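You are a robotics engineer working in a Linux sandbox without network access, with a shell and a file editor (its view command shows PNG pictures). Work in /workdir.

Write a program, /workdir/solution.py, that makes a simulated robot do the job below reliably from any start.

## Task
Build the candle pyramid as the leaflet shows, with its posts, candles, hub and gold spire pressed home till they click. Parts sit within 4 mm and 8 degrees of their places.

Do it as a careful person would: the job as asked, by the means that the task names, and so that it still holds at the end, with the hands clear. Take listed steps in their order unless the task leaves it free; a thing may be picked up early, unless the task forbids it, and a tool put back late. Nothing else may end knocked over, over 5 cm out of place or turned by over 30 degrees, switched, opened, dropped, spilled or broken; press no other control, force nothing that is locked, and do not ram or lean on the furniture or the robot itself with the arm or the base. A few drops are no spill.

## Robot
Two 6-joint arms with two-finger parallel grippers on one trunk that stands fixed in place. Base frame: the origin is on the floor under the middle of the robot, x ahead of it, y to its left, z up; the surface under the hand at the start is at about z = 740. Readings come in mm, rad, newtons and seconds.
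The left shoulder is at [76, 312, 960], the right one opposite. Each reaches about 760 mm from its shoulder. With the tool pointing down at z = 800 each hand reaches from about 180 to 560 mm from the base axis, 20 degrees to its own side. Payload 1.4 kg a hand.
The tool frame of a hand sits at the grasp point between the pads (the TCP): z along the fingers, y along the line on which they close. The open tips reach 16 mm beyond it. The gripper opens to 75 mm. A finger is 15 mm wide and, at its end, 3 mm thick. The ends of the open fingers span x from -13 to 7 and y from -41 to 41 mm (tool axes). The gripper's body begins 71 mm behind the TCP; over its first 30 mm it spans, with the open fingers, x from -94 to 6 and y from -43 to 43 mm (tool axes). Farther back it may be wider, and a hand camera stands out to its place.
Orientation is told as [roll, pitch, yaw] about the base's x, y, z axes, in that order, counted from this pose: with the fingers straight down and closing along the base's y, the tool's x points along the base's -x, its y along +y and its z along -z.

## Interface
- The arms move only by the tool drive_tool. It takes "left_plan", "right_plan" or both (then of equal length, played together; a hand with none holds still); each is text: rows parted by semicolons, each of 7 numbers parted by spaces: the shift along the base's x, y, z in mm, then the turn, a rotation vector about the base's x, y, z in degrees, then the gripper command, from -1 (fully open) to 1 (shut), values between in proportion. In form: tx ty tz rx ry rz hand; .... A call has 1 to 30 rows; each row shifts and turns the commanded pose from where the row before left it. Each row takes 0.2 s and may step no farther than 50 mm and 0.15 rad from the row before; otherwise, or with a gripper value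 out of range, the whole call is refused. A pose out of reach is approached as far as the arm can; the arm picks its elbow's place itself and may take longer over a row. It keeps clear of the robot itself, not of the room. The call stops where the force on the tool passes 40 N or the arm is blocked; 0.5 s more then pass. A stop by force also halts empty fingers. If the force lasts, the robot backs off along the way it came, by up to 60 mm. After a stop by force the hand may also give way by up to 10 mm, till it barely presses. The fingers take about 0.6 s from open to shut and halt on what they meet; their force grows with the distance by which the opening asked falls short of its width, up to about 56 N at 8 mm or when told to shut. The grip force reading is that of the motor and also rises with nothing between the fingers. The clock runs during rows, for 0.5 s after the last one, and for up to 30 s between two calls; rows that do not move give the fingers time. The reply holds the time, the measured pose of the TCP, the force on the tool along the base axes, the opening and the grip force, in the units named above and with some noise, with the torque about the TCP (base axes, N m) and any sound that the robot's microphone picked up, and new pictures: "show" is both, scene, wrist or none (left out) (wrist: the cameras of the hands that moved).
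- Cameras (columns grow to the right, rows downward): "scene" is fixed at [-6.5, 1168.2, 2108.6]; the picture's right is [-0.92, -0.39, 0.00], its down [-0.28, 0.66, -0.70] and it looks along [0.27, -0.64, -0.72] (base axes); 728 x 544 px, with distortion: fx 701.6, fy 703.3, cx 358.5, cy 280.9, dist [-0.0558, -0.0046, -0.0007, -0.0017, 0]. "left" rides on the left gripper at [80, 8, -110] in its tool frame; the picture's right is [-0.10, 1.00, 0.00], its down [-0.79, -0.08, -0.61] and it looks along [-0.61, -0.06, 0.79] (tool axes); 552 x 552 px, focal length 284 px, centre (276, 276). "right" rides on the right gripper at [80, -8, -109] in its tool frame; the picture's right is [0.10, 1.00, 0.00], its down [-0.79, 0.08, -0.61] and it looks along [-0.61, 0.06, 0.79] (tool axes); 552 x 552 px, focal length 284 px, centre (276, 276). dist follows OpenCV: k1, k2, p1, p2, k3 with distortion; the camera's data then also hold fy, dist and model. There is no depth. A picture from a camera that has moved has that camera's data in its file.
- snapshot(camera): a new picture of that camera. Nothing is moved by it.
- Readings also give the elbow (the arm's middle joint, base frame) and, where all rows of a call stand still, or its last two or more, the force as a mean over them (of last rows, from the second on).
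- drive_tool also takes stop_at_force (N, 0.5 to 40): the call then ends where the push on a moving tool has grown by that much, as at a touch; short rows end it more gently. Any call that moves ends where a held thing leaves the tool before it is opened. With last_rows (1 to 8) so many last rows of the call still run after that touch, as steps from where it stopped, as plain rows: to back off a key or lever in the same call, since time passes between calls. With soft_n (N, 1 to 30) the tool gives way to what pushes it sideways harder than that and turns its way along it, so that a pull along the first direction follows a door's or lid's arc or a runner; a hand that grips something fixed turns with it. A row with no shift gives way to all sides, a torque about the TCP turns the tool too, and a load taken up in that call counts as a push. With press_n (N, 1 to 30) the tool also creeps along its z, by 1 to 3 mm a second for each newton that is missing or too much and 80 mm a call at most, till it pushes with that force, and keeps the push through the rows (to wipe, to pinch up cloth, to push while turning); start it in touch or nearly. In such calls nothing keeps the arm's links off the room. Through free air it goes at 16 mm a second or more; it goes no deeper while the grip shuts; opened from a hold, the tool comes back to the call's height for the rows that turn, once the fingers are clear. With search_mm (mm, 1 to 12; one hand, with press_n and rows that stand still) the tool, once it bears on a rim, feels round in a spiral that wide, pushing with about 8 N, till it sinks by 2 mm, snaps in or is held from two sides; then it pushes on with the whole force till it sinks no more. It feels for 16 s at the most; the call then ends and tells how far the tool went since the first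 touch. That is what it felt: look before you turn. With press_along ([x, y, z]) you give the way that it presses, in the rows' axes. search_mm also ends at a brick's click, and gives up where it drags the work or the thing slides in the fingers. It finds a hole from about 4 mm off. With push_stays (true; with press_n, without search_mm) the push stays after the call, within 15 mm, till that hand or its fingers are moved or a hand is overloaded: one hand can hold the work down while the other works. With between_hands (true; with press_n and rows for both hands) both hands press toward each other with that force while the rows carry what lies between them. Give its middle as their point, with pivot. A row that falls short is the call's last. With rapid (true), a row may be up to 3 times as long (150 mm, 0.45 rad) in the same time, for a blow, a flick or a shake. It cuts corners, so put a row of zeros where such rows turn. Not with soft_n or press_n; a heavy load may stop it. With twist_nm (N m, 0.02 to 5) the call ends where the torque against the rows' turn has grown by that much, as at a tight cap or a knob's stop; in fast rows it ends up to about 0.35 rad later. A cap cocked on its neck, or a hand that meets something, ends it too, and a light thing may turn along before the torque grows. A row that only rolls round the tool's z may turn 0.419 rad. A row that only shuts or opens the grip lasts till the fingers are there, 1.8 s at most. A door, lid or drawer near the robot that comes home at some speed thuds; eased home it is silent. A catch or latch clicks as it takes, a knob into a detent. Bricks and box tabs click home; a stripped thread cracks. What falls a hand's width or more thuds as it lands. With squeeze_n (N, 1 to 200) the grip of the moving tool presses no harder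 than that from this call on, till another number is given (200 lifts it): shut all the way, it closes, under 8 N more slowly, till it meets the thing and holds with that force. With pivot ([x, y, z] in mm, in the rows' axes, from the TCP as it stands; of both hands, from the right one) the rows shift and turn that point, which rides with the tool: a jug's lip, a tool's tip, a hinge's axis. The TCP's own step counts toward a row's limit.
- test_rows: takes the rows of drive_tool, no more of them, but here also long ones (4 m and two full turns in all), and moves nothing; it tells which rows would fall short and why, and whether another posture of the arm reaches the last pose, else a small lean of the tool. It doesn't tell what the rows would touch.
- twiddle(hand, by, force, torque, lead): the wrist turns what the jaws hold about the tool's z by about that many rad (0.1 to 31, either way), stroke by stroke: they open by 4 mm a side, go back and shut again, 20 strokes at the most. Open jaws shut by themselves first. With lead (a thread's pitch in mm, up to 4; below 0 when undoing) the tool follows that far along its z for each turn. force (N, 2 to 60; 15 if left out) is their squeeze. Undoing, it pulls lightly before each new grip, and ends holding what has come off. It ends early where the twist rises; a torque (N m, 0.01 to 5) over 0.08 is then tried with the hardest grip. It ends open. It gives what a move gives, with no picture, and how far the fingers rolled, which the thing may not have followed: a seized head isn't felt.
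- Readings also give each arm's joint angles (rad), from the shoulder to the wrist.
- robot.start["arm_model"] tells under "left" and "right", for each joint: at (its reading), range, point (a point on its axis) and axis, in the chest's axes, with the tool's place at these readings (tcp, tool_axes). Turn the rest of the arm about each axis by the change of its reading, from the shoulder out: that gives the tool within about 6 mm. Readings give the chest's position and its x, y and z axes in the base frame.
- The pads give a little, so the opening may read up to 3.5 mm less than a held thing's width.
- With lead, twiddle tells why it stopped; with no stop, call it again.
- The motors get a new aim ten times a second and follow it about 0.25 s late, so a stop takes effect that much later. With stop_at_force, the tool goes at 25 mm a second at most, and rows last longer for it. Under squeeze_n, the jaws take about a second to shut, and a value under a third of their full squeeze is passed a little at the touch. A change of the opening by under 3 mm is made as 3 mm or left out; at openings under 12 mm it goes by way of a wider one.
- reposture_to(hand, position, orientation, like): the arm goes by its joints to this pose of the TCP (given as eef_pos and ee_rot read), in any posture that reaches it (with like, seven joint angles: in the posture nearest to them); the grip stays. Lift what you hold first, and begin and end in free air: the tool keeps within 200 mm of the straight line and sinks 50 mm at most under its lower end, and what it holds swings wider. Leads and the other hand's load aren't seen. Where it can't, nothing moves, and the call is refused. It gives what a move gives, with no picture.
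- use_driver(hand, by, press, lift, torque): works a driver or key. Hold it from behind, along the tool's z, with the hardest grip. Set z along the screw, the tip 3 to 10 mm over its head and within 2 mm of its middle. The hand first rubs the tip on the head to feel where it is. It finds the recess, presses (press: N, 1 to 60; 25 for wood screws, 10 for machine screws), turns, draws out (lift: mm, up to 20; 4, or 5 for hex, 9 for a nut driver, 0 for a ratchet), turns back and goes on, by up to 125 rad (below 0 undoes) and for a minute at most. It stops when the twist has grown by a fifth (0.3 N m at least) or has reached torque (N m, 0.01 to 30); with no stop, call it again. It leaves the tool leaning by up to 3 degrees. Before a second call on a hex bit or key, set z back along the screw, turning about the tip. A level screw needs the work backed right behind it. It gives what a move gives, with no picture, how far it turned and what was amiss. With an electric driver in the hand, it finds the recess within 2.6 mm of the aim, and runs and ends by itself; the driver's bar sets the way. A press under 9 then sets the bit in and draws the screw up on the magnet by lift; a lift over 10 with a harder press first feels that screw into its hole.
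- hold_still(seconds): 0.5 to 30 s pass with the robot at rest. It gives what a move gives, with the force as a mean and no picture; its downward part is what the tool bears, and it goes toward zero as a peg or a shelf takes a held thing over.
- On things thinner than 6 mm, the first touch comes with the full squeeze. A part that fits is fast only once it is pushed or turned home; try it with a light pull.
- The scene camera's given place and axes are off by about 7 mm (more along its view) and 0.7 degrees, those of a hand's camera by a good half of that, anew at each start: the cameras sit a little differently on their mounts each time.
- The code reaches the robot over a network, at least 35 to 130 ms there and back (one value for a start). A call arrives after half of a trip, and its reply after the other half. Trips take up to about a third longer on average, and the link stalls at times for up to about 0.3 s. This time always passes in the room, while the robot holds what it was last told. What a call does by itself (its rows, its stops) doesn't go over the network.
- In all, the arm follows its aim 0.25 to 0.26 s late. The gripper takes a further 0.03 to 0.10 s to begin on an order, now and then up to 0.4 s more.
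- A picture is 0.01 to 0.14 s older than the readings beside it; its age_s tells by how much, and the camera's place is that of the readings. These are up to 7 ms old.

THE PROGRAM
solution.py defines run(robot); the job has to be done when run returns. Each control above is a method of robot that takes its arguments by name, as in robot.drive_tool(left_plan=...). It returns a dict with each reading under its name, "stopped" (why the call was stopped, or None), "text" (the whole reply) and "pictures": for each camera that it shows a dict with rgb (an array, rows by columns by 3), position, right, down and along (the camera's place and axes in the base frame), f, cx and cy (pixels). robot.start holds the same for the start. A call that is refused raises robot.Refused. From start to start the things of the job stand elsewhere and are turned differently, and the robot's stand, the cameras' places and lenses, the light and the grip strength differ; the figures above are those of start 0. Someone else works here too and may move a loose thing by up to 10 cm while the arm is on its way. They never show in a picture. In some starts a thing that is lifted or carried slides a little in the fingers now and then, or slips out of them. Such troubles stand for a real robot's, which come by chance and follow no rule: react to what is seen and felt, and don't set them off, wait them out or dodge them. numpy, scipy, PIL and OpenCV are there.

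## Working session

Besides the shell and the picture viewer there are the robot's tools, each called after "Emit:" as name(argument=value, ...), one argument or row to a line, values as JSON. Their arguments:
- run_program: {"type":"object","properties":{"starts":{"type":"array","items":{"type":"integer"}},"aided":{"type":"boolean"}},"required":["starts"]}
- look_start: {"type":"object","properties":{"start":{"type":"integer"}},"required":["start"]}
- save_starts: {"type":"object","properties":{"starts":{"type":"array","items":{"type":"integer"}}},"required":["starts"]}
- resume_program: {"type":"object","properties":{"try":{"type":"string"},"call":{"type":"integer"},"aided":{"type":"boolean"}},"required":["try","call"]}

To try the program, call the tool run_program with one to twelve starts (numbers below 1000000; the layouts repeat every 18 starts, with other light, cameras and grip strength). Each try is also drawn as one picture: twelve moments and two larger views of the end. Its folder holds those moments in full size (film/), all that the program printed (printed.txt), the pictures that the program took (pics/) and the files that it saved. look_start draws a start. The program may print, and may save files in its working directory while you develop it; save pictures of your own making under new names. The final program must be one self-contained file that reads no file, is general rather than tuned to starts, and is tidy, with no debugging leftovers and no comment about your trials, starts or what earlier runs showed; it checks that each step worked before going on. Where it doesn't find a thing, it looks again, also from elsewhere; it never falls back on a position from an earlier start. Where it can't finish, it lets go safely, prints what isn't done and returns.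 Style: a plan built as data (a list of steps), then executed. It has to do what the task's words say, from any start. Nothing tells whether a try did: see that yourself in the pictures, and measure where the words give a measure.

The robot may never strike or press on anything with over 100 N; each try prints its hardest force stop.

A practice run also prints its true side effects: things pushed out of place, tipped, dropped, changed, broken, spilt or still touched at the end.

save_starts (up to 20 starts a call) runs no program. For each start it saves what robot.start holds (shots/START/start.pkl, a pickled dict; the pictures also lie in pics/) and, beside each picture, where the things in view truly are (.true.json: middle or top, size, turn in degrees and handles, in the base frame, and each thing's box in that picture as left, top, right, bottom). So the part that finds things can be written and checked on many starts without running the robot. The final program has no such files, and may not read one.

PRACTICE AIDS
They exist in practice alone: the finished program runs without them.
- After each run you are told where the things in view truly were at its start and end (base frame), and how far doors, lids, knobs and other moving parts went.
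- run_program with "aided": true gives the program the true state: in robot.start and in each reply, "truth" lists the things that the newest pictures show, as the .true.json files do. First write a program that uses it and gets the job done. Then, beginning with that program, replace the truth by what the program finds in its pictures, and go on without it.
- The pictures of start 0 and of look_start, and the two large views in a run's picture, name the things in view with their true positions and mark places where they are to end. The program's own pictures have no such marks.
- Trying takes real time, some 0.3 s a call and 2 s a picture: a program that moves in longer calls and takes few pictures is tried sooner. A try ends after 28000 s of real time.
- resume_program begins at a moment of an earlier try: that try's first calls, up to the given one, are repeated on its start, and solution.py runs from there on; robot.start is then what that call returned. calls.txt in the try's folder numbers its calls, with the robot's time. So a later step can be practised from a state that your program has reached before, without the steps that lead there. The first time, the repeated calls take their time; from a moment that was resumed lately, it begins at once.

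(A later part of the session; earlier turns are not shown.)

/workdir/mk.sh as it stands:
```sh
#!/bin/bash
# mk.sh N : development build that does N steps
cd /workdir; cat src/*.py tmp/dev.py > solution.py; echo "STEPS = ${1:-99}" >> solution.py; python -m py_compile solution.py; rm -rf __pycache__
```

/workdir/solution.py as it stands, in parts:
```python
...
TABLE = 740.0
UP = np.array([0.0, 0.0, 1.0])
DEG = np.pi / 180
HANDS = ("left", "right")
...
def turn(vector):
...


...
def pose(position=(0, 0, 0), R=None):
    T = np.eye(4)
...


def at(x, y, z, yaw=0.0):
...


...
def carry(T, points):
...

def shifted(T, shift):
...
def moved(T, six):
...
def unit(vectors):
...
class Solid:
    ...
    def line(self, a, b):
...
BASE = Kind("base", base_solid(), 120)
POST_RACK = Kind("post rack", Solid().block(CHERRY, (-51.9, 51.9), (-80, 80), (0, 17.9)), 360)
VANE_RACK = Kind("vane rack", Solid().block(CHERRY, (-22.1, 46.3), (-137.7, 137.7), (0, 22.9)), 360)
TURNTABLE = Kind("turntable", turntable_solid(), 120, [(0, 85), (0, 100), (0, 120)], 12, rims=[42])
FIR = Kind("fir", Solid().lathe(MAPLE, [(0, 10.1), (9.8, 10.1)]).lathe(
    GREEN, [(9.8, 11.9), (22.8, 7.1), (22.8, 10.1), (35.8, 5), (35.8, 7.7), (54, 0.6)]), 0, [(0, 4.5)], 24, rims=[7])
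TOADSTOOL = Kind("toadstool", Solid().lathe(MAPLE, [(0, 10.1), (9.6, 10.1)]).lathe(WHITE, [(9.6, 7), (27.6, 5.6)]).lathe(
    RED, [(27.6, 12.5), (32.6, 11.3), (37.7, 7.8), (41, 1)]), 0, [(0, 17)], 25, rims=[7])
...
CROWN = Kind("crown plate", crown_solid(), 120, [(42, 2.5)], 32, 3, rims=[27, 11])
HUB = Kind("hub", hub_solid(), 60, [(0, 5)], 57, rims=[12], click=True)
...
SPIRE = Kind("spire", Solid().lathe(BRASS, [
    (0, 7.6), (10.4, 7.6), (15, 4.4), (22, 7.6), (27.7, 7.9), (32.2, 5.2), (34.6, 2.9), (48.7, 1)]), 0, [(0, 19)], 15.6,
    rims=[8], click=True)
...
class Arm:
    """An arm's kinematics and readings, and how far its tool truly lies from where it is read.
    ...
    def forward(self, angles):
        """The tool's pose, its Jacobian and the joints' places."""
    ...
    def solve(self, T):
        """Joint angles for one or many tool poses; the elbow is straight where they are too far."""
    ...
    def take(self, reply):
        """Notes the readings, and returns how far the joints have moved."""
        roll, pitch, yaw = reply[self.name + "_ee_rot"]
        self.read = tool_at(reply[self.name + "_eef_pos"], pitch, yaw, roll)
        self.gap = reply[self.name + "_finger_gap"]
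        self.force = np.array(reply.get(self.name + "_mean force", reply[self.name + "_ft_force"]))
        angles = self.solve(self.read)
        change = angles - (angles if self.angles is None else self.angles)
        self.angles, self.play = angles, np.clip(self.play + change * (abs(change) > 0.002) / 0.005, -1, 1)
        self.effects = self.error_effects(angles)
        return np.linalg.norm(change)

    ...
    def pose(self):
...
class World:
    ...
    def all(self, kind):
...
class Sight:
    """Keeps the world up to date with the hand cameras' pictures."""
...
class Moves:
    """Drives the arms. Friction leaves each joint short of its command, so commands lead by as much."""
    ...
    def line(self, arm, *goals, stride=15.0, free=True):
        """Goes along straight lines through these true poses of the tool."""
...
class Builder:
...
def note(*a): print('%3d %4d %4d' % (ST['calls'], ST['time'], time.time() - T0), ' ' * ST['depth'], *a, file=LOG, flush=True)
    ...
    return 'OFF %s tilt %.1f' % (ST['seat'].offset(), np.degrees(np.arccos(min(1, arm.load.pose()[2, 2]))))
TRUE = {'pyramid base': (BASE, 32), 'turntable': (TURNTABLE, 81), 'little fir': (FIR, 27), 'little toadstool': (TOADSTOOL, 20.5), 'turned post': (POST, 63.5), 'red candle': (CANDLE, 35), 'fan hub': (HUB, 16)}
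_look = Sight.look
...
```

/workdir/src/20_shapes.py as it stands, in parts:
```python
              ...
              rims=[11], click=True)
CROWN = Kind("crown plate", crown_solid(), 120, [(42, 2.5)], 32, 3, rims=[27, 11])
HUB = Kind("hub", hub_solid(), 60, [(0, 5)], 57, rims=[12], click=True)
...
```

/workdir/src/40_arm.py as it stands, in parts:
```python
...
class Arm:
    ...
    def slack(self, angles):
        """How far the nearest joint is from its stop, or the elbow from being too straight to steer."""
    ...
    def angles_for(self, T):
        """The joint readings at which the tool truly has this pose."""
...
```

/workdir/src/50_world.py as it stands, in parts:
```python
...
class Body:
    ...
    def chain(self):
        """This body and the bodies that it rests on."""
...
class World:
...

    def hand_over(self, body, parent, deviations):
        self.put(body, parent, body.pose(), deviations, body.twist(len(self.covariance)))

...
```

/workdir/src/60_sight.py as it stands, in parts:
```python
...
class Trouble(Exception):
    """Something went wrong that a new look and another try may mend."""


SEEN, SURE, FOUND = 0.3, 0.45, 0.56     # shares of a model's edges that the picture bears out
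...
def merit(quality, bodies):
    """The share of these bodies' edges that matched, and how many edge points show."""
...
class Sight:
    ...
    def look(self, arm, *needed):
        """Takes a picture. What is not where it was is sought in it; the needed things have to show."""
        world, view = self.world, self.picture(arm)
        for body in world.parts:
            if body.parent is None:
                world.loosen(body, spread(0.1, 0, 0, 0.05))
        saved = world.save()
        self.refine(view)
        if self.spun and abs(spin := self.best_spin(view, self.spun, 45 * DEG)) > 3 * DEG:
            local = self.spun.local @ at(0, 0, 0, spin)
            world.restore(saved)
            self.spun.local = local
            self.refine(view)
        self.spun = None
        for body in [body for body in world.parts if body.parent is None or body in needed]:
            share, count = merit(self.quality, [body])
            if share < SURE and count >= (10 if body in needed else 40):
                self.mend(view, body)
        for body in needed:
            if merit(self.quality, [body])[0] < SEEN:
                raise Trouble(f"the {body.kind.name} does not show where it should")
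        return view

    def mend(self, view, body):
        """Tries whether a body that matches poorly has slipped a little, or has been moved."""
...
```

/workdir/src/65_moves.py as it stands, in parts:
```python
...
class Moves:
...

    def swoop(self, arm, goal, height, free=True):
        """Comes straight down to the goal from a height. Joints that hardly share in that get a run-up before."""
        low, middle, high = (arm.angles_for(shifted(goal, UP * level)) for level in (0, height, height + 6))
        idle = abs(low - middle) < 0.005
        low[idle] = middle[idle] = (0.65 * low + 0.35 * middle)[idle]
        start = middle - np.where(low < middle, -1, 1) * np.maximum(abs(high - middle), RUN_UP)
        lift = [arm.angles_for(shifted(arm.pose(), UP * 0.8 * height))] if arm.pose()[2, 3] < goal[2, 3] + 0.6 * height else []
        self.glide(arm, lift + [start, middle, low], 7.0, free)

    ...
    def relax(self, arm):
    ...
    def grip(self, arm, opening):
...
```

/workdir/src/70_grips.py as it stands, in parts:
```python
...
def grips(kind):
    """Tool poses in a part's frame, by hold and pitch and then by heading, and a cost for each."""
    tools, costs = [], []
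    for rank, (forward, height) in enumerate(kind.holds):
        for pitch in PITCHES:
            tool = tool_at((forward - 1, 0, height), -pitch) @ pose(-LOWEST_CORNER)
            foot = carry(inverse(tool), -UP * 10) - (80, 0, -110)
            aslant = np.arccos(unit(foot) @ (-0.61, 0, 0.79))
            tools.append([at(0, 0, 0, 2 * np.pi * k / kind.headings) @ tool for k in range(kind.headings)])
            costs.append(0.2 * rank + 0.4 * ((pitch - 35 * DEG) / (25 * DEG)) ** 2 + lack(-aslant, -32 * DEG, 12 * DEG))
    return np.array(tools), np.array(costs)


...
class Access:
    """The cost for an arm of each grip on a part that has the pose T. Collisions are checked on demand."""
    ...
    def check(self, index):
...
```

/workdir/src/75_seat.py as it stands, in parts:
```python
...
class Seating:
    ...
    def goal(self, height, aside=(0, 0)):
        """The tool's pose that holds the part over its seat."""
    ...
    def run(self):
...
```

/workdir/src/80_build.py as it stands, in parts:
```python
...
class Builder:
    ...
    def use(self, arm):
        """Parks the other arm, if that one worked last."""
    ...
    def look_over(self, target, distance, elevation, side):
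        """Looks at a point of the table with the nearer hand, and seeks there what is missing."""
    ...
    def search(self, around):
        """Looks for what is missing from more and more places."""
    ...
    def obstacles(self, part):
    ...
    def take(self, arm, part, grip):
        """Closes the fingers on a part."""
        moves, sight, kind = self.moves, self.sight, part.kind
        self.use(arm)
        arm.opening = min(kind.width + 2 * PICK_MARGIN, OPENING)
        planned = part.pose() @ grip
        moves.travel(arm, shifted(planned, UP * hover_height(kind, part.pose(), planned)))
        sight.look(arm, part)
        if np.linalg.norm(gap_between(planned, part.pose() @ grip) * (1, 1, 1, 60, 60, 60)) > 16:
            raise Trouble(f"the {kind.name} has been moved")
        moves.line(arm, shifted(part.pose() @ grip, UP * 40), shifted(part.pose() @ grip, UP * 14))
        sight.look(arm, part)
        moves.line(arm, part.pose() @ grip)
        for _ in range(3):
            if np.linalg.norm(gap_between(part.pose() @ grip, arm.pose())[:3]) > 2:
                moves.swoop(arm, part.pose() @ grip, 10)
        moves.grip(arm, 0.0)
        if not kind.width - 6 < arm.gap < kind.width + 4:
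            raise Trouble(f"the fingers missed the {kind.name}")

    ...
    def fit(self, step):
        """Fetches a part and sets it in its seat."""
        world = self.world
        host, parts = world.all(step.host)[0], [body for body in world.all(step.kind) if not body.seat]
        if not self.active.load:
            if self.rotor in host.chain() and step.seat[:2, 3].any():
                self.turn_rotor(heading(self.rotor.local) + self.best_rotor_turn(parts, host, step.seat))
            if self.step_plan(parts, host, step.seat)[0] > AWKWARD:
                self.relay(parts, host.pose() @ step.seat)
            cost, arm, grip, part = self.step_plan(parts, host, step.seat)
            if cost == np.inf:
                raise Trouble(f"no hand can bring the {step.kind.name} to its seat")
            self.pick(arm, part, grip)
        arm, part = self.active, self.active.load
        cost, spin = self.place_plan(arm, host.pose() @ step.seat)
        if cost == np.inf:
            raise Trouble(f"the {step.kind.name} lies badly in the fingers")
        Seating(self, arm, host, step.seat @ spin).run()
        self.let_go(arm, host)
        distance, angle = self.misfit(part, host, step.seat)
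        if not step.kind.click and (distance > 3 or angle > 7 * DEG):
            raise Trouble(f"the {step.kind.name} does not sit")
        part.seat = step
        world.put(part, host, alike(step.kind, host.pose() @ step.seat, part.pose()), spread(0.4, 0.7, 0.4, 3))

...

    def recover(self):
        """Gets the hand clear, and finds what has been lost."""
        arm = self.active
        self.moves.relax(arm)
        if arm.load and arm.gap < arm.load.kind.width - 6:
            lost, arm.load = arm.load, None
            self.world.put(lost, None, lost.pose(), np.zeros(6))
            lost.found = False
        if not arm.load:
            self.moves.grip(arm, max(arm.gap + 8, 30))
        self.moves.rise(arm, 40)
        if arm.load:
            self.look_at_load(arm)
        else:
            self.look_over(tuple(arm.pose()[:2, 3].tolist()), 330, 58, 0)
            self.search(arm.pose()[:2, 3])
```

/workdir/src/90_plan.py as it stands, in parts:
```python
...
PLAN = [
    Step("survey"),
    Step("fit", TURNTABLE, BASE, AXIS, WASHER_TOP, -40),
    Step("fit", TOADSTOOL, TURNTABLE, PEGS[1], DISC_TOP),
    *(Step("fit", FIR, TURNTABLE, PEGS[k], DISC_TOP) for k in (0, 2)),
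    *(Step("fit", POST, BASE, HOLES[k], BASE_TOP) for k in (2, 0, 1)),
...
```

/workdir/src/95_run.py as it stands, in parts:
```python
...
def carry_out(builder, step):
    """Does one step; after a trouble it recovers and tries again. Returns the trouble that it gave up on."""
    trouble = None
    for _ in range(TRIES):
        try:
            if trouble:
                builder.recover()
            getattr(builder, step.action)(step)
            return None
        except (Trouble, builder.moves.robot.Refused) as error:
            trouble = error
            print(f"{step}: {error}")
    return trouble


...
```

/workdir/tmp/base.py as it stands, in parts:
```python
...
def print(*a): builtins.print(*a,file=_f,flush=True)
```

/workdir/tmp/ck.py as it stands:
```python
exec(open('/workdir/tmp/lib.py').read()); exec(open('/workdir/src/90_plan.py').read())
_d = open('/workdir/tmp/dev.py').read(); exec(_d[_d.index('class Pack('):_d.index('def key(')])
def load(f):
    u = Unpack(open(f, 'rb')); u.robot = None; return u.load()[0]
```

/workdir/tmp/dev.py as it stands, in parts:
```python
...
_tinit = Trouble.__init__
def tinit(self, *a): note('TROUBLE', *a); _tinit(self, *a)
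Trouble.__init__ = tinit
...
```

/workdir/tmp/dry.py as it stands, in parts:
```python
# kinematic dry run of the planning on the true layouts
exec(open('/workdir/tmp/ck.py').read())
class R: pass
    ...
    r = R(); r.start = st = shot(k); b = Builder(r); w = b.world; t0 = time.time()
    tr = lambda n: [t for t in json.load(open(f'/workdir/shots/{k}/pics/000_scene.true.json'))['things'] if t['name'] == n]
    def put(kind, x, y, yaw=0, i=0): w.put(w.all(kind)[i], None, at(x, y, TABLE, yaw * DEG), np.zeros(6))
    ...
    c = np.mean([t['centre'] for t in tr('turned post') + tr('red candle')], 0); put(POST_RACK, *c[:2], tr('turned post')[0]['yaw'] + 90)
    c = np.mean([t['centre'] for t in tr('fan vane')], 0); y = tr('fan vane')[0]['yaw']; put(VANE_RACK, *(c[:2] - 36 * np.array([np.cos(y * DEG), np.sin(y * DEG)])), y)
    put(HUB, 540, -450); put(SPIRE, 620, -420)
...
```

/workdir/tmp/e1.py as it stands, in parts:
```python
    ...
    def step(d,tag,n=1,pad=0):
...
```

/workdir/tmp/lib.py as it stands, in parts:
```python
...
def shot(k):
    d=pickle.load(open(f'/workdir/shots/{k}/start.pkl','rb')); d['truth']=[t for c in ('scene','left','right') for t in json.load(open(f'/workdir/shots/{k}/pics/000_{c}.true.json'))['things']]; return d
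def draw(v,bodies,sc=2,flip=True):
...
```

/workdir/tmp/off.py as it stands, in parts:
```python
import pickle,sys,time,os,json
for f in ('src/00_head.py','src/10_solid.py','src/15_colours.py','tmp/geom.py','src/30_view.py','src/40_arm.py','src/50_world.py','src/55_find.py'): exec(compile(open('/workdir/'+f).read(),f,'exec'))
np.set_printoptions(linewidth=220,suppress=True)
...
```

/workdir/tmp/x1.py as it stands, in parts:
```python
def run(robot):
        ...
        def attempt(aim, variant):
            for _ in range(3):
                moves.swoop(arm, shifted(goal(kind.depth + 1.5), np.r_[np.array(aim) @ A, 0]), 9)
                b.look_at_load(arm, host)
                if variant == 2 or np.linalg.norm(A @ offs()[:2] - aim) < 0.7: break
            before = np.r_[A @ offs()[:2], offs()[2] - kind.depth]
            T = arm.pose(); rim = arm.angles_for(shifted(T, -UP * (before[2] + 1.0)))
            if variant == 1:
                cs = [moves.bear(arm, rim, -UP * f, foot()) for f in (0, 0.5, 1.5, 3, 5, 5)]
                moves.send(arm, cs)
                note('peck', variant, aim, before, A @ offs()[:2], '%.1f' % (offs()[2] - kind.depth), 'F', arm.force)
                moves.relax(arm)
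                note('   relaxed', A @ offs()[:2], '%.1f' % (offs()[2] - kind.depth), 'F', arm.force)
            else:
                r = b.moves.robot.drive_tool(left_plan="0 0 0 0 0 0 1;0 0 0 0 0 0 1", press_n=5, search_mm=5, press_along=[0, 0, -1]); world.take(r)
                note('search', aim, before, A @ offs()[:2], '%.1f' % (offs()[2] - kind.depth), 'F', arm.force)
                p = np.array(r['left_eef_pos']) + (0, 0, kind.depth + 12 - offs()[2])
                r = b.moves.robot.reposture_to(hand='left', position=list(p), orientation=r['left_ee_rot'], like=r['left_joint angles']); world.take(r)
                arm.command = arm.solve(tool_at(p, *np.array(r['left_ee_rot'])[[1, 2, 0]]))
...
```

```bash
cd /workdir && cat runs/016_start9/out.txt | cut -c1-200; cat runs/016_start0/out.txt | tail -22 | cut -c1-200
```

```text
  0    0    0  === STEP 0 survey
  0    0    0  survey survey
  5    6   13   travel right <332.8 -310.7 968.6 p21 h-4> [-0.83 -1.21 -2.04] q3 2.05
  6    6   16   look right   
  6    6   22   locate base True <480.1 -34.0 740.0 p0 h-1>
  6    6   25   locate vane rack True <324.8 -338.8 740.0 p0 h5>
  6    6   28   locate post rack False 
  6    6   29   locate crown plate True <527.7 -264.3 740.0 p0 h-8>
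  6    6   30    best_spin 0
  6    6   30    best_spin 0
  6    6   30    best_spin 35
  6    6   30    best_spin 10
  6    6   30   locate turntable True <675.6 126.6 740.0 p0 h0>
  6    6   31    best_spin 0
  6    6   31   locate hub True <486.8 -430.7 740.0 p0 h31>
  6    6   31   locate fir False 
  6    6   31   locate fir False 
  6    6   31   locate toadstool False 
  6    6   31   locate spire True <551.7 -480.2 740.0 p0 h0>
  7   22   47   travel right <318.4 -143.5 973.8 p27 h10> [ 0.65 -0.04 -1.3 ] q3 2.00
  8   22   50   look right base 0.83/248  
  8   22   54   locate post rack True <640.7 310.6 740.0 p0 h21>
  8   22   54   locate fir True <503.3 174.3 740.0 p0 h0>
  8   22   54   locate fir False 
  8   22   55   locate toadstool True <426.7 172.7 740.0 p0 h0>
  9   29   63   travel right <393.6 -90.1 960.3 p14 h48> [0.14 1.77 0.43] q3 1.38
 10   29   67   look right base 0.75/277  
 10   29   67   locate fir True <364.6 330.2 740.0 p0 h0>
 11   32   71   travel right <285.0 -330.0 1000.0 p14 h0> [ 0.32 -1.34  0.34] q3 1.95
 12   34   74   travel left <336.8 311.1 971.6 p21 h4> [-0.52  1.97 -3.16] q3 2.02
 13   34   77   look left base 0.77/137  
 14   36   80   travel left <312.3 206.9 935.6 p6 h-9> [-2.89 -1.12  0.27] q3 1.93
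 15   36   82   look left base 0.76/176  
 16   38   84   travel left <322.0 142.9 977.1 p27 h-10> [ 0.3  -0.04  1.93] q3 1.98
 17   38   86   look left base 0.78/260  
 18   41   89   travel left <396.6 86.9 962.6 p14 h-48> [ 0.03 -0.62  1.03] q3 1.35
 19   41   91   look left base 0.80/263  
 19   41   91   search (400 0)
 20   42   93  CHECKPOINT before step 1 call 20 real 93 s
 20   42   93  === STEP 1 fit the turntable
 20   42   93  fit fit the turntable
 20   42   93   pick left turntable <-8.9 1.6 100.3 p50 h-10>
 20   42   93    take left turntable <-8.9 1.6 100.3 p50 h-10>
 21   44   97     travel left <648.2 138.3 938.0 p49 h-7> [3.97 1.8  5.45] q3 1.10
 22   44  100       best_spin 0
 22   44  100       best_spin -10
 22   44  100      locate turntable False 
 22   44  100     mend turntable (np.float64(0.21871715850807816), 89) <657.5 136.3 740.0 p0 h2>
 22   44  100     TROUBLE the turntable does not show where it should
 22   44  100     look left turnta 0.22/89  
 22   44  100  recover
 23   46  102   push 0.0 F [ 0.5 -0.5 -0.4] gap 26.4 
 24   47  103   grip 34.40 gap 34.4 F [-0.1   0.02  0.23]
 25   49  106   line <652.7 141.0 983.7 p50 h-7> err [-0.1  -1.41 -1.42] F [ 0.2  0.1 -0.4] 
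 25   49  106    TROUBLE the left arm finds no clear way
 25   49  106  recover
 26   50  108   push 0.0 F [ 0.6 -0.7  0.7] gap 34.4 
 27   51  109   grip 42.40 gap 42.2 F [ 1.72 -0.2   0.4 ]
 28   53  112   line <652.4 139.5 1021.9 p50 h-7> err [-0.91  0.58  0.39] F [-3.1  1.3 -1.1] 
 28   53  112    TROUBLE the left arm finds no clear way
 28   53  112  recover
 29   54  115   push 0.0 F [-0.7  1.  -0.3] gap 42.2 
 30   55  116   grip 50.20 gap 50.2 F [ 1.82 -0.36  0.56]
 30   55  116    TROUBLE the left arm does not reach
 30   55  116  GAVE UP
 28   50  124    look left turnta 0.73/197 base 0.87/84  hand [ 72.79   0.57 103.35]
 28   50  124  Traceback (most recent call last):
  File "solution.py", line 1801, in run
    if carry_out(b, PLAN[i]): note('GAVE UP'); print('GAVE UP at', i); break
       ~~~~~~~~~^^^^^^^^^^^^
  File "solution.py", line 1674, in carry_out
    getattr(builder, step.action)(step)
    ~~~~~~~~~~~~~~~~~~~~~~~~~~~~~^^^^^^
  File "solution.py", line 1713, in g
    try: r = f(self, *a, **k)
             ~^^^^^^^^^^^^^^^
  File "solution.py", line 1603, in fit
    Seating(self, arm, host, step.seat @ spin).run()
    ~~~~~~~^^^^^^^^^^^^^^^^^^^^^^^^^^^^^^^^^^^
  File "solution.py", line 1266, in __init__
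    self.outward = turn(UP * arm.solve(self.goal(0))[0] * arm.signs[0])[:2, :2]
                                       ~~~~~~~~~^^^
  File "solution.py", line 1270, in goal
    return shifted(self.host.pose() @ self.seat, np.r_[self.outward @ aside, height]) @ inverse(self.part.local)
                                                       ^^^^^^^^^^^^
AttributeError: 'Seating' object has no attribute 'outward'
```

```bash
cd /workdir && python tmp/mg.py tmp/m.jpg 2 0.6 runs/016_start9/v0022.jpg runs/016_start0/v0028.jpg; ls runs/016_start9 | head -30
```

```text
calls.txt
ck_42.4_394_87_962_284_-332_999.pkl
film
film.png
out.txt
p0006.pkl
p0008.pkl
p0010.pkl
p0013.pkl
p0015.pkl
p0017.pkl
p0019.pkl
p0022.pkl
pics
printed.txt
solution.py
v0006.jpg
v0008.jpg
v0010.jpg
v0013.jpg
v0015.jpg
v0017.jpg
v0019.jpg
v0022.jpg
```

View /workdir/tmp/m.jpg

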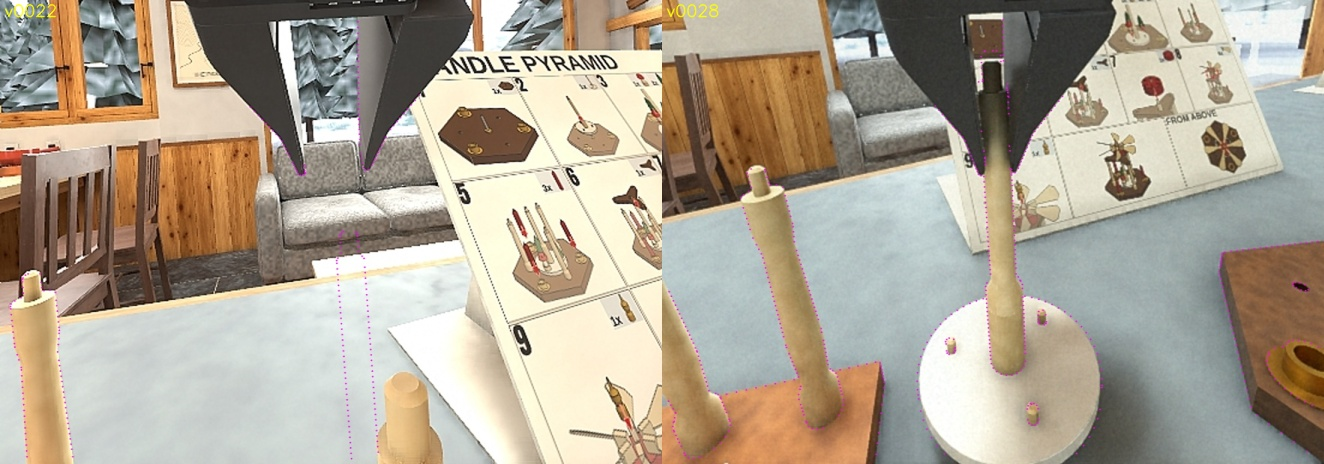

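```bash
cd /workdir && python - <<'EOF'
s = open('src/75_seat.py').read()
s = s.replace("self.outward = turn(UP * arm.solve(self.goal(0))[0] * arm.signs[0])[:2, :2]",
 "x, y = unit((host.pose() @ seat)[:2, 3] - arm.foot)\n        self.outward = np.array([[x, -y], [y, x]])")
open('src/75_seat.py', 'w').write(s)
EOF
cat > tmp/mock.py <<'EOF'
# smoke test of the whole plan with perfect sight and no contact: mock.py start
import sys, json, pickle, os
os.makedirs('/tmp/mock', exist_ok=True); os.chdir('/tmp/mock')
exec(compile(open('/workdir/solution.py').read(), 'solution.py', 'exec'))
from scipy.spatial.transform import Rotation as Rot
k = int(sys.argv[1]); st = pickle.load(open(f'/workdir/shots/{k}/start.pkl', 'rb'))
things = [t for t in json.load(open(f'/workdir/shots/{k}/pics/000_scene.true.json'))['things']]
tr = lambda n: [t for t in things if t['name'] == n]
class Fake:
    Refused = type('Refused', (Exception,), {})
    def __init__(s):
        s.start = st; s.t = 0; s.arms = {n: Arm(n, st) for n in HANDS}; s.cmd = {n: a.forward(a.command)[0] for n, a in s.arms.items()}; s.r = dict(st)
    def drive_tool(s, **kw):
        n = 'left' if 'left_plan' in kw else 'right'; rows = np.array([[float(x) for x in r.split()] for r in kw[n + '_plan'].split(';')]); assert len(rows) <= 30
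        for r in rows:
            assert np.linalg.norm(r[:3]) <= 50 and np.linalg.norm(r[3:6]) * DEG <= .15 and abs(r[6]) <= 1, r
            s.cmd[n] = moved(s.cmd[n], np.r_[r[:3], r[3:6] * DEG])
        T = s.cmd[n]; s.t += .2 * len(rows) + .5; gap = (1 - r[6]) / 2 * 75
        if gap < 1: gap = min(B.world.kit, key=lambda b: np.linalg.norm(carry(b.pose(), b.solid.skin) - T[:3, 3], axis=1).min() + 99 * (not b.kind.width)).kind.width if not B.world.arms[n].load else B.world.arms[n].load.kind.width
        s.r.update({'time': s.t, n + '_eef_pos': T[:3, 3], n + '_ee_rot': Rot.from_matrix(T[:3, :3] @ np.diag([-1., 1, -1])).as_euler('xyz'), n + '_finger_gap': gap, 'text': '', 'stopped': None})
        return dict(s.r)
def place(w):
    def put(kind, x, y, yaw=0, i=0): w.put(w.all(kind)[i], None, at(x, y, TABLE, yaw * DEG), np.zeros(6))
    t = tr('pyramid base')[0]; put(BASE, *t['centre'][:2], t['yaw'] + 90)
    t = tr('turntable')[0]; put(TURNTABLE, *t['centre'][:2], t['yaw'] + 90)
    for i, c in enumerate(([t['centre'] for t in tr('little fir')] + [(330, 300), (300, 230)])[:2]): put(FIR, *c[:2], 0, i)
    put(TOADSTOOL, *([t['centre'] for t in tr('little toadstool')] + [(400, 150)])[0][:2])
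    t = tr('crown plate')[0]; put(CROWN, *t['centre'][:2], t['yaw'] + 90)
    c = np.mean([t['centre'] for t in tr('turned post') + tr('red candle')], 0); put(POST_RACK, *c[:2], tr('turned post')[0]['yaw'] + 90)
    c = np.mean([t['centre'] for t in tr('fan vane')], 0); y = tr('fan vane')[0]['yaw']; put(VANE_RACK, *(c[:2] - 36 * np.array([np.cos(y * DEG), np.sin(y * DEG)])), y)
    put(HUB, 540, -450); put(SPIRE, 620, -420)
def fake_look(self, arm, *needed): note('look', arm.name); self.spun = None; self.quality = {b: (.8, 100) for b in self.world.parts}
Sight.look = fake_look; Sight.calibrate = lambda s, a: None
def fake_push(self, arm, force, point): self.clicked |= force > 10
Moves.push = fake_push; Moves.coax = lambda s, arm, p, d: s.line(arm, shifted(arm.pose(), -UP * min(d, 1.5)), free=False)
_init = Builder.__init__
def init(self, robot):
    global B; _init(self, robot); B = self; place(self.world)
Builder.__init__ = init; checkpoint = lambda b, i: None
run(Fake()); print(k, 'calls', ST['calls'], 'time', ST['time'], 'real', time.time() - T0)
EOF
./mk.sh 99; for k in 0 4; do python tmp/mock.py $k 2>&1 | tail -12; done
```

```text
0 calls 313 time 600.1000000000004 real 92.36028575897217
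fit the crown plate: no hand can bring the crown plate to its seat
fit the crown plate: no hand can bring the crown plate to its seat
fit the crown plate: no hand can bring the crown plate to its seat
fit the crown plate: no hand can bring the crown plate to its seat
GAVE UP at 11
4 calls 182 time 346.9999999999997 real 69.31633019447327
```

```bash
cd /workdir && cat > tmp/y1.py <<'EOF'
exec(open('/workdir/tmp/ck.py').read())
for k in range(18):
    th = json.load(open(f'/workdir/shots/{k}/pics/000_scene.true.json'))['things']; tr = lambda n: [t for t in th if t['name'] == n]
    class R: start = shot(k)
    b = Builder(R); w = b.world
    def put(kind, x, y, yaw=0, i=0): w.put(w.all(kind)[i], None, at(x, y, TABLE, yaw * DEG), np.zeros(6))
    tb = tr('pyramid base')[0]; put(BASE, *tb['centre'][:2], tb['yaw'] + 90)
    t = tr('crown plate')[0]; put(CROWN, *t['centre'][:2], t['yaw'] + 90)
    c = np.mean([t['centre'] for t in tr('fan vane')], 0); y = tr('fan vane')[0]['yaw']; put(VANE_RACK, *(c[:2] - 36 * np.array([np.cos(y * DEG), np.sin(y * DEG)])), y)
    cnt = {}
    for s in PLAN[1:11]:
        p = w.all(s.kind)[cnt.setdefault(s.kind, 0)]; cnt[s.kind] += 1; h = w.all(s.host)[0]; w.put(p, h, h.pose() @ s.seat, np.zeros(6))
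    part = w.all(CROWN)[0]; ob = b.obstacles(part); goal = b.base.pose() @ PLAN[11].seat
    arm = b.arms[1]; A, P = Access(arm, CROWN, part.pose(), ob, 5), Access(arm, CROWN, goal, ob, 3)
    for X in (A, P):
        for i in np.ndindex(X.cost.shape):
            if X.cost[i] < np.inf: X.check(i)
    print(k, tb['centre'][:2], tb['yaw'] + 90, t['centre'][:2], t['yaw'] + 90, 'pick', A.cost.min(1), 'place', P.cost.min(1))
EOF
python tmp/y1.py
```

```text
0 [450.0, -48.0] 9.0 [528.0, -291.0] -10.0 pick [1.88 0.93 2.18  inf  inf  inf  inf  inf] place [ inf  inf 0.42 0.07 0.14 0.26 0.41 0.6 ]
1 [473.0, -67.0] 2.0 [606.0, -307.0] 6.0 pick [ inf  inf 2.28 0.92 1.52  inf  inf  inf] place [ inf  inf 0.84 0.1  0.16 0.29 0.44 0.64]
2 [492.0, -67.0] 11.0 [546.0, -291.0] 6.0 pick [2.86 1.19 2.73  inf  inf  inf  inf  inf] place [ inf  inf 1.66 0.16 0.1  0.21 0.35 0.54]
3 [458.0, -18.0] 1.0 [616.0, -296.0] -30.0 pick [ inf  inf  inf 1.55 1.68  inf  inf  inf] place [ inf  inf  inf 0.4  0.22 0.35 0.52 0.74]
4 [501.0, -47.0] 1.0 [568.0, -264.0] -9.0 pick [3.54 2.42 1.68  inf  inf  inf  inf  inf] place [ inf  inf  inf 0.96 0.2  0.3  0.45 0.66]
5 [459.0, -37.0] -13.0 [519.0, -269.0] 15.0 pick [1.54 0.93 0.84 0.83 1.91  inf  inf  inf] place [ inf  inf 1.79 0.55 0.35 0.51 0.7  0.95]
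6 [468.0, -52.0] -4.0 [556.0, -275.0] 9.0 pick [2.64 1.58 0.85  inf  inf  inf  inf  inf] place [ inf  inf 1.25 0.24 0.23 0.37 0.54 0.75]
7 [462.0, -38.0] 10.0 [534.0, -271.0] 15.0 pick [1.86 0.99 2.8   inf  inf  inf  inf  inf] place [ inf  inf 1.03 0.1  0.13 0.25 0.4  0.59]
8 [476.0, -102.0] 13.0 [647.0, -337.0] 2.0 pick [ inf  inf  inf  inf 1.97  inf  inf  inf] place [ inf  inf 0.23 0.02 0.08 0.18 0.32 0.5 ]
9 [466.0, -29.0] 1.0 [540.0, -257.0] -6.0 pick [1.99 1.1  0.84 0.83 2.17  inf  inf  inf] place [ inf  inf 1.96 0.37 0.21 0.34 0.5  0.71]
10 [514.0, -42.0] -18.0 [609.0, -312.0] -3.0 pick [ inf  inf 2.56 0.97 1.52  inf  inf  inf] place [ inf  inf  inf  inf 1.5  0.75 0.71 0.95]
11 [501.0, -37.0] 8.0 [531.0, -282.0] -5.0 pick [2.11 0.95 0.83 3.07  inf  inf  inf  inf] place [ inf  inf  inf 1.   0.15 0.24 0.39 0.59]
12 [507.0, -61.0] 15.0 [556.0, -301.0] 4.0 pick [3.08 1.54 2.25  inf  inf  inf  inf  inf] place [ inf  inf  inf 0.49 0.08 0.18 0.32 0.51]
13 [496.0, -67.0] -2.0 [520.0, -283.0] -11.0 pick [1.54 0.93 2.57  inf  inf  inf  inf  inf] place [ inf  inf  inf 0.46 0.18 0.31 0.47 0.68]
14 [460.0, -50.0] -6.0 [564.0, -285.0] -3.0 pick [2.96 2.02 2.78  inf  inf  inf  inf  inf] place [ inf  inf 1.02 0.22 0.26 0.4  0.58 0.8 ]
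15 [490.0, -85.0] -2.0 [569.0, -303.0] 6.0 pick [3.35 2.37 0.86 0.82 1.52  inf  inf  inf] place [ inf  inf 1.22 0.17 0.17 0.3  0.45 0.66]
16 [489.0, -36.0] -13.0 [553.0, -276.0] 12.0 pick [2.4  1.45 1.71  inf  inf  inf  inf  inf] place [ inf  inf  inf 1.66 0.55 0.48 0.67 0.9 ]
17 [474.0, -76.0] 1.0 [522.0, -281.0] -4.0 pick [1.65 0.92 0.83 0.82 2.86  inf  inf  inf] place [ inf  inf 0.7  0.09 0.16 0.29 0.44 0.65]
```

```bash
cd /workdir && python - <<'EOF'
import re
def sub(f, a, b, n=1):
    s = open(f).read(); assert a in s, (f, a); open(f, 'w').write(s.replace(a, b, n))
sub('src/20_shapes.py', "[(42, 2.5)], 32, 3", "[(42, 2.5), (-48, 2.5)], 32, 3")
sub('src/70_grips.py', "tools.append([at(0, 0, 0, 2 * np.pi * k / kind.headings) @ tool for k in range(kind.headings)])",
    "tools.append([at(0, 0, 0, np.pi * (2 * k / kind.headings + (forward < 0))) @ tool for k in range(kind.headings)])")
sub('src/60_sight.py', '''    """Something went wrong that a new look and another try may mend."""
''', '''    """Something went wrong that a new look, above all at the suspect, and another try may mend."""

    def __init__(self, text, suspect=None):
        super().__init__(text)
        self.suspect = suspect
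''')
sub('src/60_sight.py', 'raise Trouble(f"the {body.kind.name} does not show where it should")', 'raise Trouble(f"the {body.kind.name} does not show where it should", body)')
sub('src/65_moves.py', '''    def swoop(self''', '''    def retreat(self, arm, height):
        """Goes up, and as much toward the arm's foot as it has to."""
        inward = np.r_[unit(arm.foot - arm.pose()[:2, 3]), 0]
        goals = [shifted(arm.pose(), height * way) for way in (UP, UP + 0.5 * inward, 0.6 * UP + inward, 0.5 * UP, 0.1 * UP)]
        slacks = [min(arm.slack(arm.angles_for(goal)), 0.05) for goal in goals]
        self.line(arm, goals[np.argmax(slacks)], free=False)

    def swoop(self''')
sub('src/50_world.py', '''    def hand_over(self''', '''    def lose(self, body):
        """Nothing is known of where this body is, but that it was last here."""
        self.put(body, None, body.pose(), np.zeros(6))
        body.found, body.seat = False, None

    def hand_over(self''')
s = open('src/80_build.py').read()
s = s[:s.index("    def recover(self):")] + '''    def recover(self, suspect):
        """Gets the hand clear, and finds what has been lost."""
        arm = self.active
        self.moves.relax(arm)
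        if arm.load and (arm.gap < arm.load.kind.width - 6 or suspect is arm.load):
            suspect, arm.load = arm.load, None
            self.world.lose(suspect)
        if not arm.load and arm.opening == 0:
            self.moves.grip(arm, max(arm.gap + 8, 30))
        self.moves.retreat(arm, 50)
        if suspect:
            place = suspect.pose()[:2, 3].clip((300, -480), (620, 420))
            self.look_over(tuple(place.tolist()), 340, 55, 0)
            for body in suspect.chain()[::-1]:
                if merit(self.sight.quality, [body])[0] < SURE:
                    self.world.lose(body)
                    break
            self.search(place)
'''
s = s.replace('''        if not self.active.load:
            if self.rotor''', '''        if not any(arm.load for arm in self.arms):
            if self.rotor''')
s = s.replace('''        arm, part = self.active, self.active.load
''', '''        arm, part = next((arm, arm.load) for arm in self.arms if arm.load)
        self.use(arm)
''')
s = s.replace('''raise Trouble(f"the fingers missed the {kind.name}")''', '''raise Trouble(f"the fingers missed the {kind.name}", part)''')
s = s.replace('''raise Trouble(f"the {step.kind.name} does not sit")''', '''raise Trouble(f"the {step.kind.name} does not sit", part)''')
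open('src/80_build.py', 'w').write(s)
sub('src/95_run.py', "builder.recover()", "builder.recover(getattr(trouble, 'suspect', None))")
sub('tmp/dev.py', "def tinit(self, *a): note('TROUBLE', *a)", "def tinit(self, *a): note('TROUBLE', a[0])")
EOF
./mk.sh 99; for k in 4 12; do python tmp/mock.py $k 2>&1 | tail -12; grep -A1 "pick right crown" /tmp/mock/out.txt; done
```

```text
4 calls 315 time 605.5000000000002 real 88.31245875358582
160  303   67   pick right crown plate <-25.7 -44.5 19.6 p29 h59>
160  303   67    take right crown plate <-25.7 -44.5 19.6 p29 h59>
12 calls 311 time 601.1000000000003 real 96.80355644226074
163  312   76   pick right crown plate <-26.7 -46.3 19.2 p37 h59>
163  312   76    take right crown plate <-26.7 -46.3 19.2 p37 h59>
```

Emit:
run_program(
  starts=[0,3,5,9,12],
  aided=true,
)

```text
start 0: the program ran to its end; ended at 1099 s after 631 calls; force stops 0; side effects: py vane2 is still touched; picture: runs/017_start0/film.png
truly, at the start (base frame, mm): pyramid base middle [450.0, -48.0, 772.0], turned -81.0 degrees; turntable middle [556.0, 168.0, 821.0], turned -92.0 degrees; little fir middle [460.0, 372.0, 767.0], turned -86.0 degrees; little fir middle [355.0, 236.0, 767.0], turned -115.0 degrees; little toadstool middle [438.0, 124.0, 760.0], turned -92.0 degrees; crown plate middle [528.0, -291.0, 745.0], turned -100.0 degrees; fan vane middle [379.0, -251.0, 766.0], turned -12.0 degrees; fan vane middle [369.0, -297.0, 766.0], turned -12.0 degrees; fan vane middle [359.0, -342.0, 766.0], turned -12.0 degrees; fan vane middle [350.0, -386.0, 766.0], turned -12.0 degrees; fan vane middle [340.0, -431.0, 766.0], turned -12.0 degrees; fan vane middle [330.0, -476.0, 766.0], turned -12.0 degrees; turned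 post middle [618.0, 366.0, 821.0], turned -105.0 degrees; red candle middle [560.0, 382.0, 781.0], turned -105.0 degrees; turned post middle [603.0, 313.0, 821.0], turned -105.0 degrees; red candle middle [545.0, 329.0, 781.0], turned -105.0 degrees
truly, at the end (base frame, mm): pyramid base middle [451.0, -48.0, 772.0], turned -81.0 degrees; turntable middle [451.0, -48.0, 844.0], turned -180.0 degrees; little fir middle [488.0, -33.0, 798.0], turned 115.0 degrees; little fir middle [444.0, -82.0, 798.0], turned -45.0 degrees; little toadstool middle [382.0, -28.0, 772.0], turned -108.0 degrees; crown plate middle [467.0, -45.0, 891.0], turned -81.0 degrees; fan vane middle [393.0, -33.0, 939.0], turned 166.0 degrees; fan vane middle [370.0, -297.0, 766.0], turned -13.0 degrees; fan vane middle [423.0, 3.0, 994.0], turned 93.0 degrees; fan vane middle [350.0, -386.0, 766.0], turned -13.0 degrees; fan vane middle [340.0, -431.0, 766.0], turned -13.0 degrees; fan vane middle [330.0, -476.0, 766.0], turned -13.0 degrees; turned post middle [409.0, 4.0, 824.0], turned -150.0 degrees; red candle middle [364.0, -61.0, 797.0], turned -162.0 degrees; turned post middle [516.0, -38.0, 825.0], turned -180.0 degrees; red candle middle [506.0, -117.0, 797.0], turned -161.0 degrees
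fit the vane: the vane does not sit
fit the vane: the vane does not sit
fit the vane: the vane does not go home
fit the vane: the vane lies badly in the fingers
GAVE UP at 13

start 3: the program ran to its end; ended at 833 s after 476 calls; force stops 0; side effects: py vane3 is still touched; picture: runs/017_start3/film.png
truly, at the start (base frame, mm): pyramid base middle [458.0, -18.0, 772.0], turned -89.0 degrees; turntable middle [550.0, 150.0, 821.0], turned -90.0 degrees; little fir middle [363.0, 290.0, 767.0], turned -83.0 degrees; little fir middle [278.0, 149.0, 767.0], turned -90.0 degrees; little toadstool middle [395.0, 187.0, 760.0], turned -107.0 degrees; crown plate middle [616.0, -296.0, 745.0], turned -120.0 degrees; fan vane middle [383.0, -267.0, 766.0], turned 0.0 degrees; fan vane middle [383.0, -313.0, 766.0], turned 0.0 degrees; fan vane middle [383.0, -359.0, 766.0], turned 0.0 degrees; fan vane middle [383.0, -405.0, 766.0], turned 0.0 degrees; fan vane middle [383.0, -451.0, 766.0], turned 0.0 degrees; fan vane middle [383.0, -497.0, 766.0], turned 0.0 degrees; turned post middle [517.0, 361.0, 821.0], turned -83.0 degrees; red candle middle [457.0, 354.0, 781.0], turned -83.0 degrees; turned post middle [523.0, 306.0, 821.0], turned -83.0 degrees; red candle middle [464.0, 299.0, 781.0], turned -83.0 degrees
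truly, at the end (base frame, mm): pyramid base middle [452.0, -15.0, 772.0], turned -85.0 degrees; turntable middle [452.0, -25.0, 887.0], turned 97.0 degrees; little fir middle [449.0, -54.0, 840.0], turned -1.0 degrees; little fir middle [437.0, -9.0, 840.0], turned 154.0 degrees; little toadstool middle [492.0, -21.0, 841.0], turned 95.0 degrees; crown plate middle [469.0, -20.0, 886.0], turned -77.0 degrees; fan vane middle [383.0, -267.0, 766.0], turned 0.0 degrees; fan vane middle [383.0, -313.0, 766.0], turned 0.0 degrees; fan vane middle [383.0, -359.0, 766.0], turned 0.0 degrees; fan vane middle [481.0, 12.0, 992.0], turned 38.0 degrees; fan vane middle [383.0, -451.0, 766.0], turned 0.0 degrees; fan vane middle [383.0, -497.0, 766.0], turned 0.0 degrees; turned post middle [434.0, -82.0, 824.0], turned -115.0 degrees; red candle middle [489.0, 65.0, 797.0], turned -135.0 degrees; turned post middle [517.0, -8.0, 825.0], turned -165.0 degrees; red candle middle [364.0, -23.0, 797.0], turned -122.0 degrees
fit the turntable: the turntable does not show where it should
fit the vane: the vane does not sit
fit the vane: the hub does not show where it should
fit the vane: the right arm did not get there
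fit the vane: the right arm did not get there
GAVE UP at 13

start 5: the program ran to its end; ended at 691 s after 412 calls; force stops 0; side effects: none; picture: runs/017_start5/film.png
truly, at the start (base frame, mm): pyramid base middle [459.0, -37.0, 772.0], turned -103.0 degrees; turntable middle [630.0, 160.0, 821.0], turned -88.0 degrees; little fir middle [383.0, 341.0, 767.0], turned -55.0 degrees; little fir middle [514.0, 185.0, 767.0], turned -84.0 degrees; little toadstool middle [428.0, 159.0, 760.0], turned -84.0 degrees; crown plate middle [519.0, -269.0, 745.0], turned -75.0 degrees; fan vane middle [316.0, -207.0, 766.0], turned 5.0 degrees; fan vane middle [321.0, -253.0, 766.0], turned 5.0 degrees; fan vane middle [325.0, -299.0, 766.0], turned 5.0 degrees; fan vane middle [329.0, -345.0, 766.0], turned 5.0 degrees; fan vane middle [334.0, -391.0, 766.0], turned 5.0 degrees; fan vane middle [338.0, -437.0, 766.0], turned 5.0 degrees; turned post middle [505.0, 377.0, 821.0], turned -80.0 degrees; red candle middle [446.0, 367.0, 781.0], turned -80.0 degrees; turned post middle [514.0, 323.0, 821.0], turned -80.0 degrees; red candle middle [455.0, 313.0, 781.0], turned -80.0 degrees
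truly, at the end (base frame, mm): pyramid base middle [459.0, -37.0, 772.0], turned -104.0 degrees; turntable middle [460.0, -37.0, 844.0], turned 109.0 degrees; little fir middle [454.0, -68.0, 798.0], turned 16.0 degrees; little fir middle [437.0, -17.0, 798.0], turned -127.0 degrees; little toadstool middle [489.0, -27.0, 791.0], turned 141.0 degrees; crown plate middle [475.0, -42.0, 890.0], turned -104.0 degrees; fan vane middle [316.0, -207.0, 766.0], turned 5.0 degrees; fan vane middle [321.0, -253.0, 766.0], turned 5.0 degrees; fan vane middle [325.0, -299.0, 766.0], turned 5.0 degrees; fan vane middle [329.0, -345.0, 766.0], turned 5.0 degrees; fan vane middle [334.0, -391.0, 766.0], turned 5.0 degrees; fan vane middle [338.0, -437.0, 766.0], turned 5.0 degrees; turned post middle [414.0, -85.0, 824.0], turned -129.0 degrees; red candle middle [374.0, -17.0, 797.0], turned -139.0 degrees; turned post middle [524.0, -53.0, 824.0], turned -169.0 degrees; red candle middle [520.0, 26.0, 797.0], turned -143.0 degrees
fit the crown plate: the fingers missed the crown plate
fit the vane: the right arm stopped short
fit the vane: the right arm stopped short
fit the vane: the right arm stopped short
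fit the vane: the right arm stopped short
GAVE UP at 13

start 9: the program ran to its end; ended at 1057 s after 584 calls; force stops 0; side effects: py vane5 is still touched; picture: runs/017_start9/film.png
truly, at the start (base frame, mm): pyramid base middle [466.0, -29.0, 772.0], turned -89.0 degrees; turntable middle [652.0, 139.0, 821.0], turned -87.0 degrees; little fir middle [352.0, 330.0, 767.0], turned -91.0 degrees; little fir middle [492.0, 177.0, 767.0], turned -76.0 degrees; little toadstool middle [415.0, 174.0, 760.0], turned -115.0 degrees; crown plate middle [540.0, -257.0, 745.0], turned -96.0 degrees; fan vane middle [344.0, -219.0, 766.0], turned 8.0 degrees; fan vane middle [350.0, -265.0, 766.0], turned 8.0 degrees; fan vane middle [357.0, -311.0, 766.0], turned 8.0 degrees; fan vane middle [363.0, -356.0, 766.0], turned 8.0 degrees; fan vane middle [369.0, -402.0, 766.0], turned 8.0 degrees; fan vane middle [375.0, -447.0, 766.0], turned 8.0 degrees; turned post middle [631.0, 377.0, 821.0], turned -67.0 degrees; red candle middle [576.0, 353.0, 781.0], turned -67.0 degrees; turned post middle [653.0, 327.0, 821.0], turned -67.0 degrees; red candle middle [598.0, 303.0, 781.0], turned -67.0 degrees
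truly, at the end (base frame, mm): pyramid base middle [479.0, -25.0, 786.0], turned -93.0 degrees; turntable middle [490.0, -33.0, 857.0], turned 91.0 degrees; little fir middle [467.0, -2.0, 817.0], turned 176.0 degrees; little fir middle [468.0, -55.0, 811.0], turned 7.0 degrees; little toadstool middle [512.0, -26.0, 801.0], turned 80.0 degrees; crown plate middle [515.0, -39.0, 900.0], turned -93.0 degrees; fan vane middle [344.0, -219.0, 766.0], turned 7.0 degrees; fan vane middle [350.0, -265.0, 766.0], turned 7.0 degrees; fan vane middle [356.0, -310.0, 766.0], turned 7.0 degrees; fan vane middle [362.0, -356.0, 766.0], turned 7.0 degrees; fan vane middle [558.0, -70.0, 937.0], turned -25.0 degrees; fan vane middle [554.0, -64.0, 956.0], turned -19.0 degrees; turned post middle [452.0, -87.0, 837.0], turned -99.0 degrees; red candle middle [522.0, -105.0, 799.0], turned -123.0 degrees; turned post middle [553.0, -35.0, 828.0], turned -155.0 degrees; red candle middle [395.0, -24.0, 823.0], turned -108.0 degrees
fit the vane: the vane does not sit
fit the vane: the right arm stopped short
fit the vane: the right arm did not get there
fit the vane: the hub does not show where it should
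GAVE UP at 13

start 12: the program ran to its end; ended at 942 s after 551 calls; force stops 0; side effects: py crown is still touched; picture: runs/017_start12/film.png
truly, at the start (base frame, mm): pyramid base middle [507.0, -61.0, 772.0], turned -75.0 degrees; turntable middle [505.0, 144.0, 821.0], turned -79.0 degrees; little fir middle [306.0, 222.0, 767.0], turned -62.0 degrees; little fir middle [400.0, 108.0, 767.0], turned -107.0 degrees; little toadstool middle [287.0, 135.0, 760.0], turned -122.0 degrees; crown plate middle [556.0, -301.0, 745.0], turned -86.0 degrees; fan vane middle [401.0, -283.0, 766.0], turned -14.0 degrees; fan vane middle [389.0, -328.0, 766.0], turned -14.0 degrees; fan vane middle [378.0, -372.0, 766.0], turned -14.0 degrees; fan vane middle [366.0, -417.0, 766.0], turned -14.0 degrees; fan vane middle [355.0, -461.0, 766.0], turned -14.0 degrees; fan vane middle [343.0, -506.0, 766.0], turned -14.0 degrees; turned post middle [541.0, 360.0, 821.0], turned -83.0 degrees; red candle middle [481.0, 353.0, 781.0], turned -83.0 degrees; turned post middle [548.0, 306.0, 821.0], turned -83.0 degrees; red candle middle [488.0, 298.0, 781.0], turned -83.0 degrees
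truly, at the end (base frame, mm): pyramid base middle [494.0, -73.0, 772.0], turned -31.0 degrees; turntable middle [494.0, -73.0, 844.0], turned -135.0 degrees; little fir middle [486.0, -103.0, 798.0], turned -52.0 degrees; little fir middle [524.0, -65.0, 798.0], turned 115.0 degrees; little toadstool middle [472.0, -51.0, 791.0], turned 138.0 degrees; crown plate middle [421.0, -141.0, 976.0], turned -150.0 degrees; fan vane middle [401.0, -283.0, 766.0], turned -14.0 degrees; fan vane middle [389.0, -328.0, 766.0], turned -14.0 degrees; fan vane middle [378.0, -372.0, 766.0], turned -14.0 degrees; fan vane middle [366.0, -417.0, 766.0], turned -14.0 degrees; fan vane middle [355.0, -461.0, 766.0], turned -14.0 degrees; turned post middle [526.0, -131.0, 824.0], turned -67.0 degrees; red candle middle [582.0, -75.0, 797.0], turned -161.0 degrees; turned post middle [428.0, -72.0, 824.0], turned -126.0 degrees; red candle middle [451.0, 4.0, 797.0], turned -116.0 degrees; turned post middle [528.0, -17.0, 824.0], turned -99.0 degrees
fit the post: the left arm stopped short
fit the post: the left arm stopped short
fit the post: the left arm stopped short
fit the crown plate: the right arm did not get there
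fit the crown plate: the crown plate lies badly in the fingers
fit the crown plate: the crown plate lies badly in the fingers
fit the crown plate: the crown plate lies badly in the fingers
GAVE UP at 11
```

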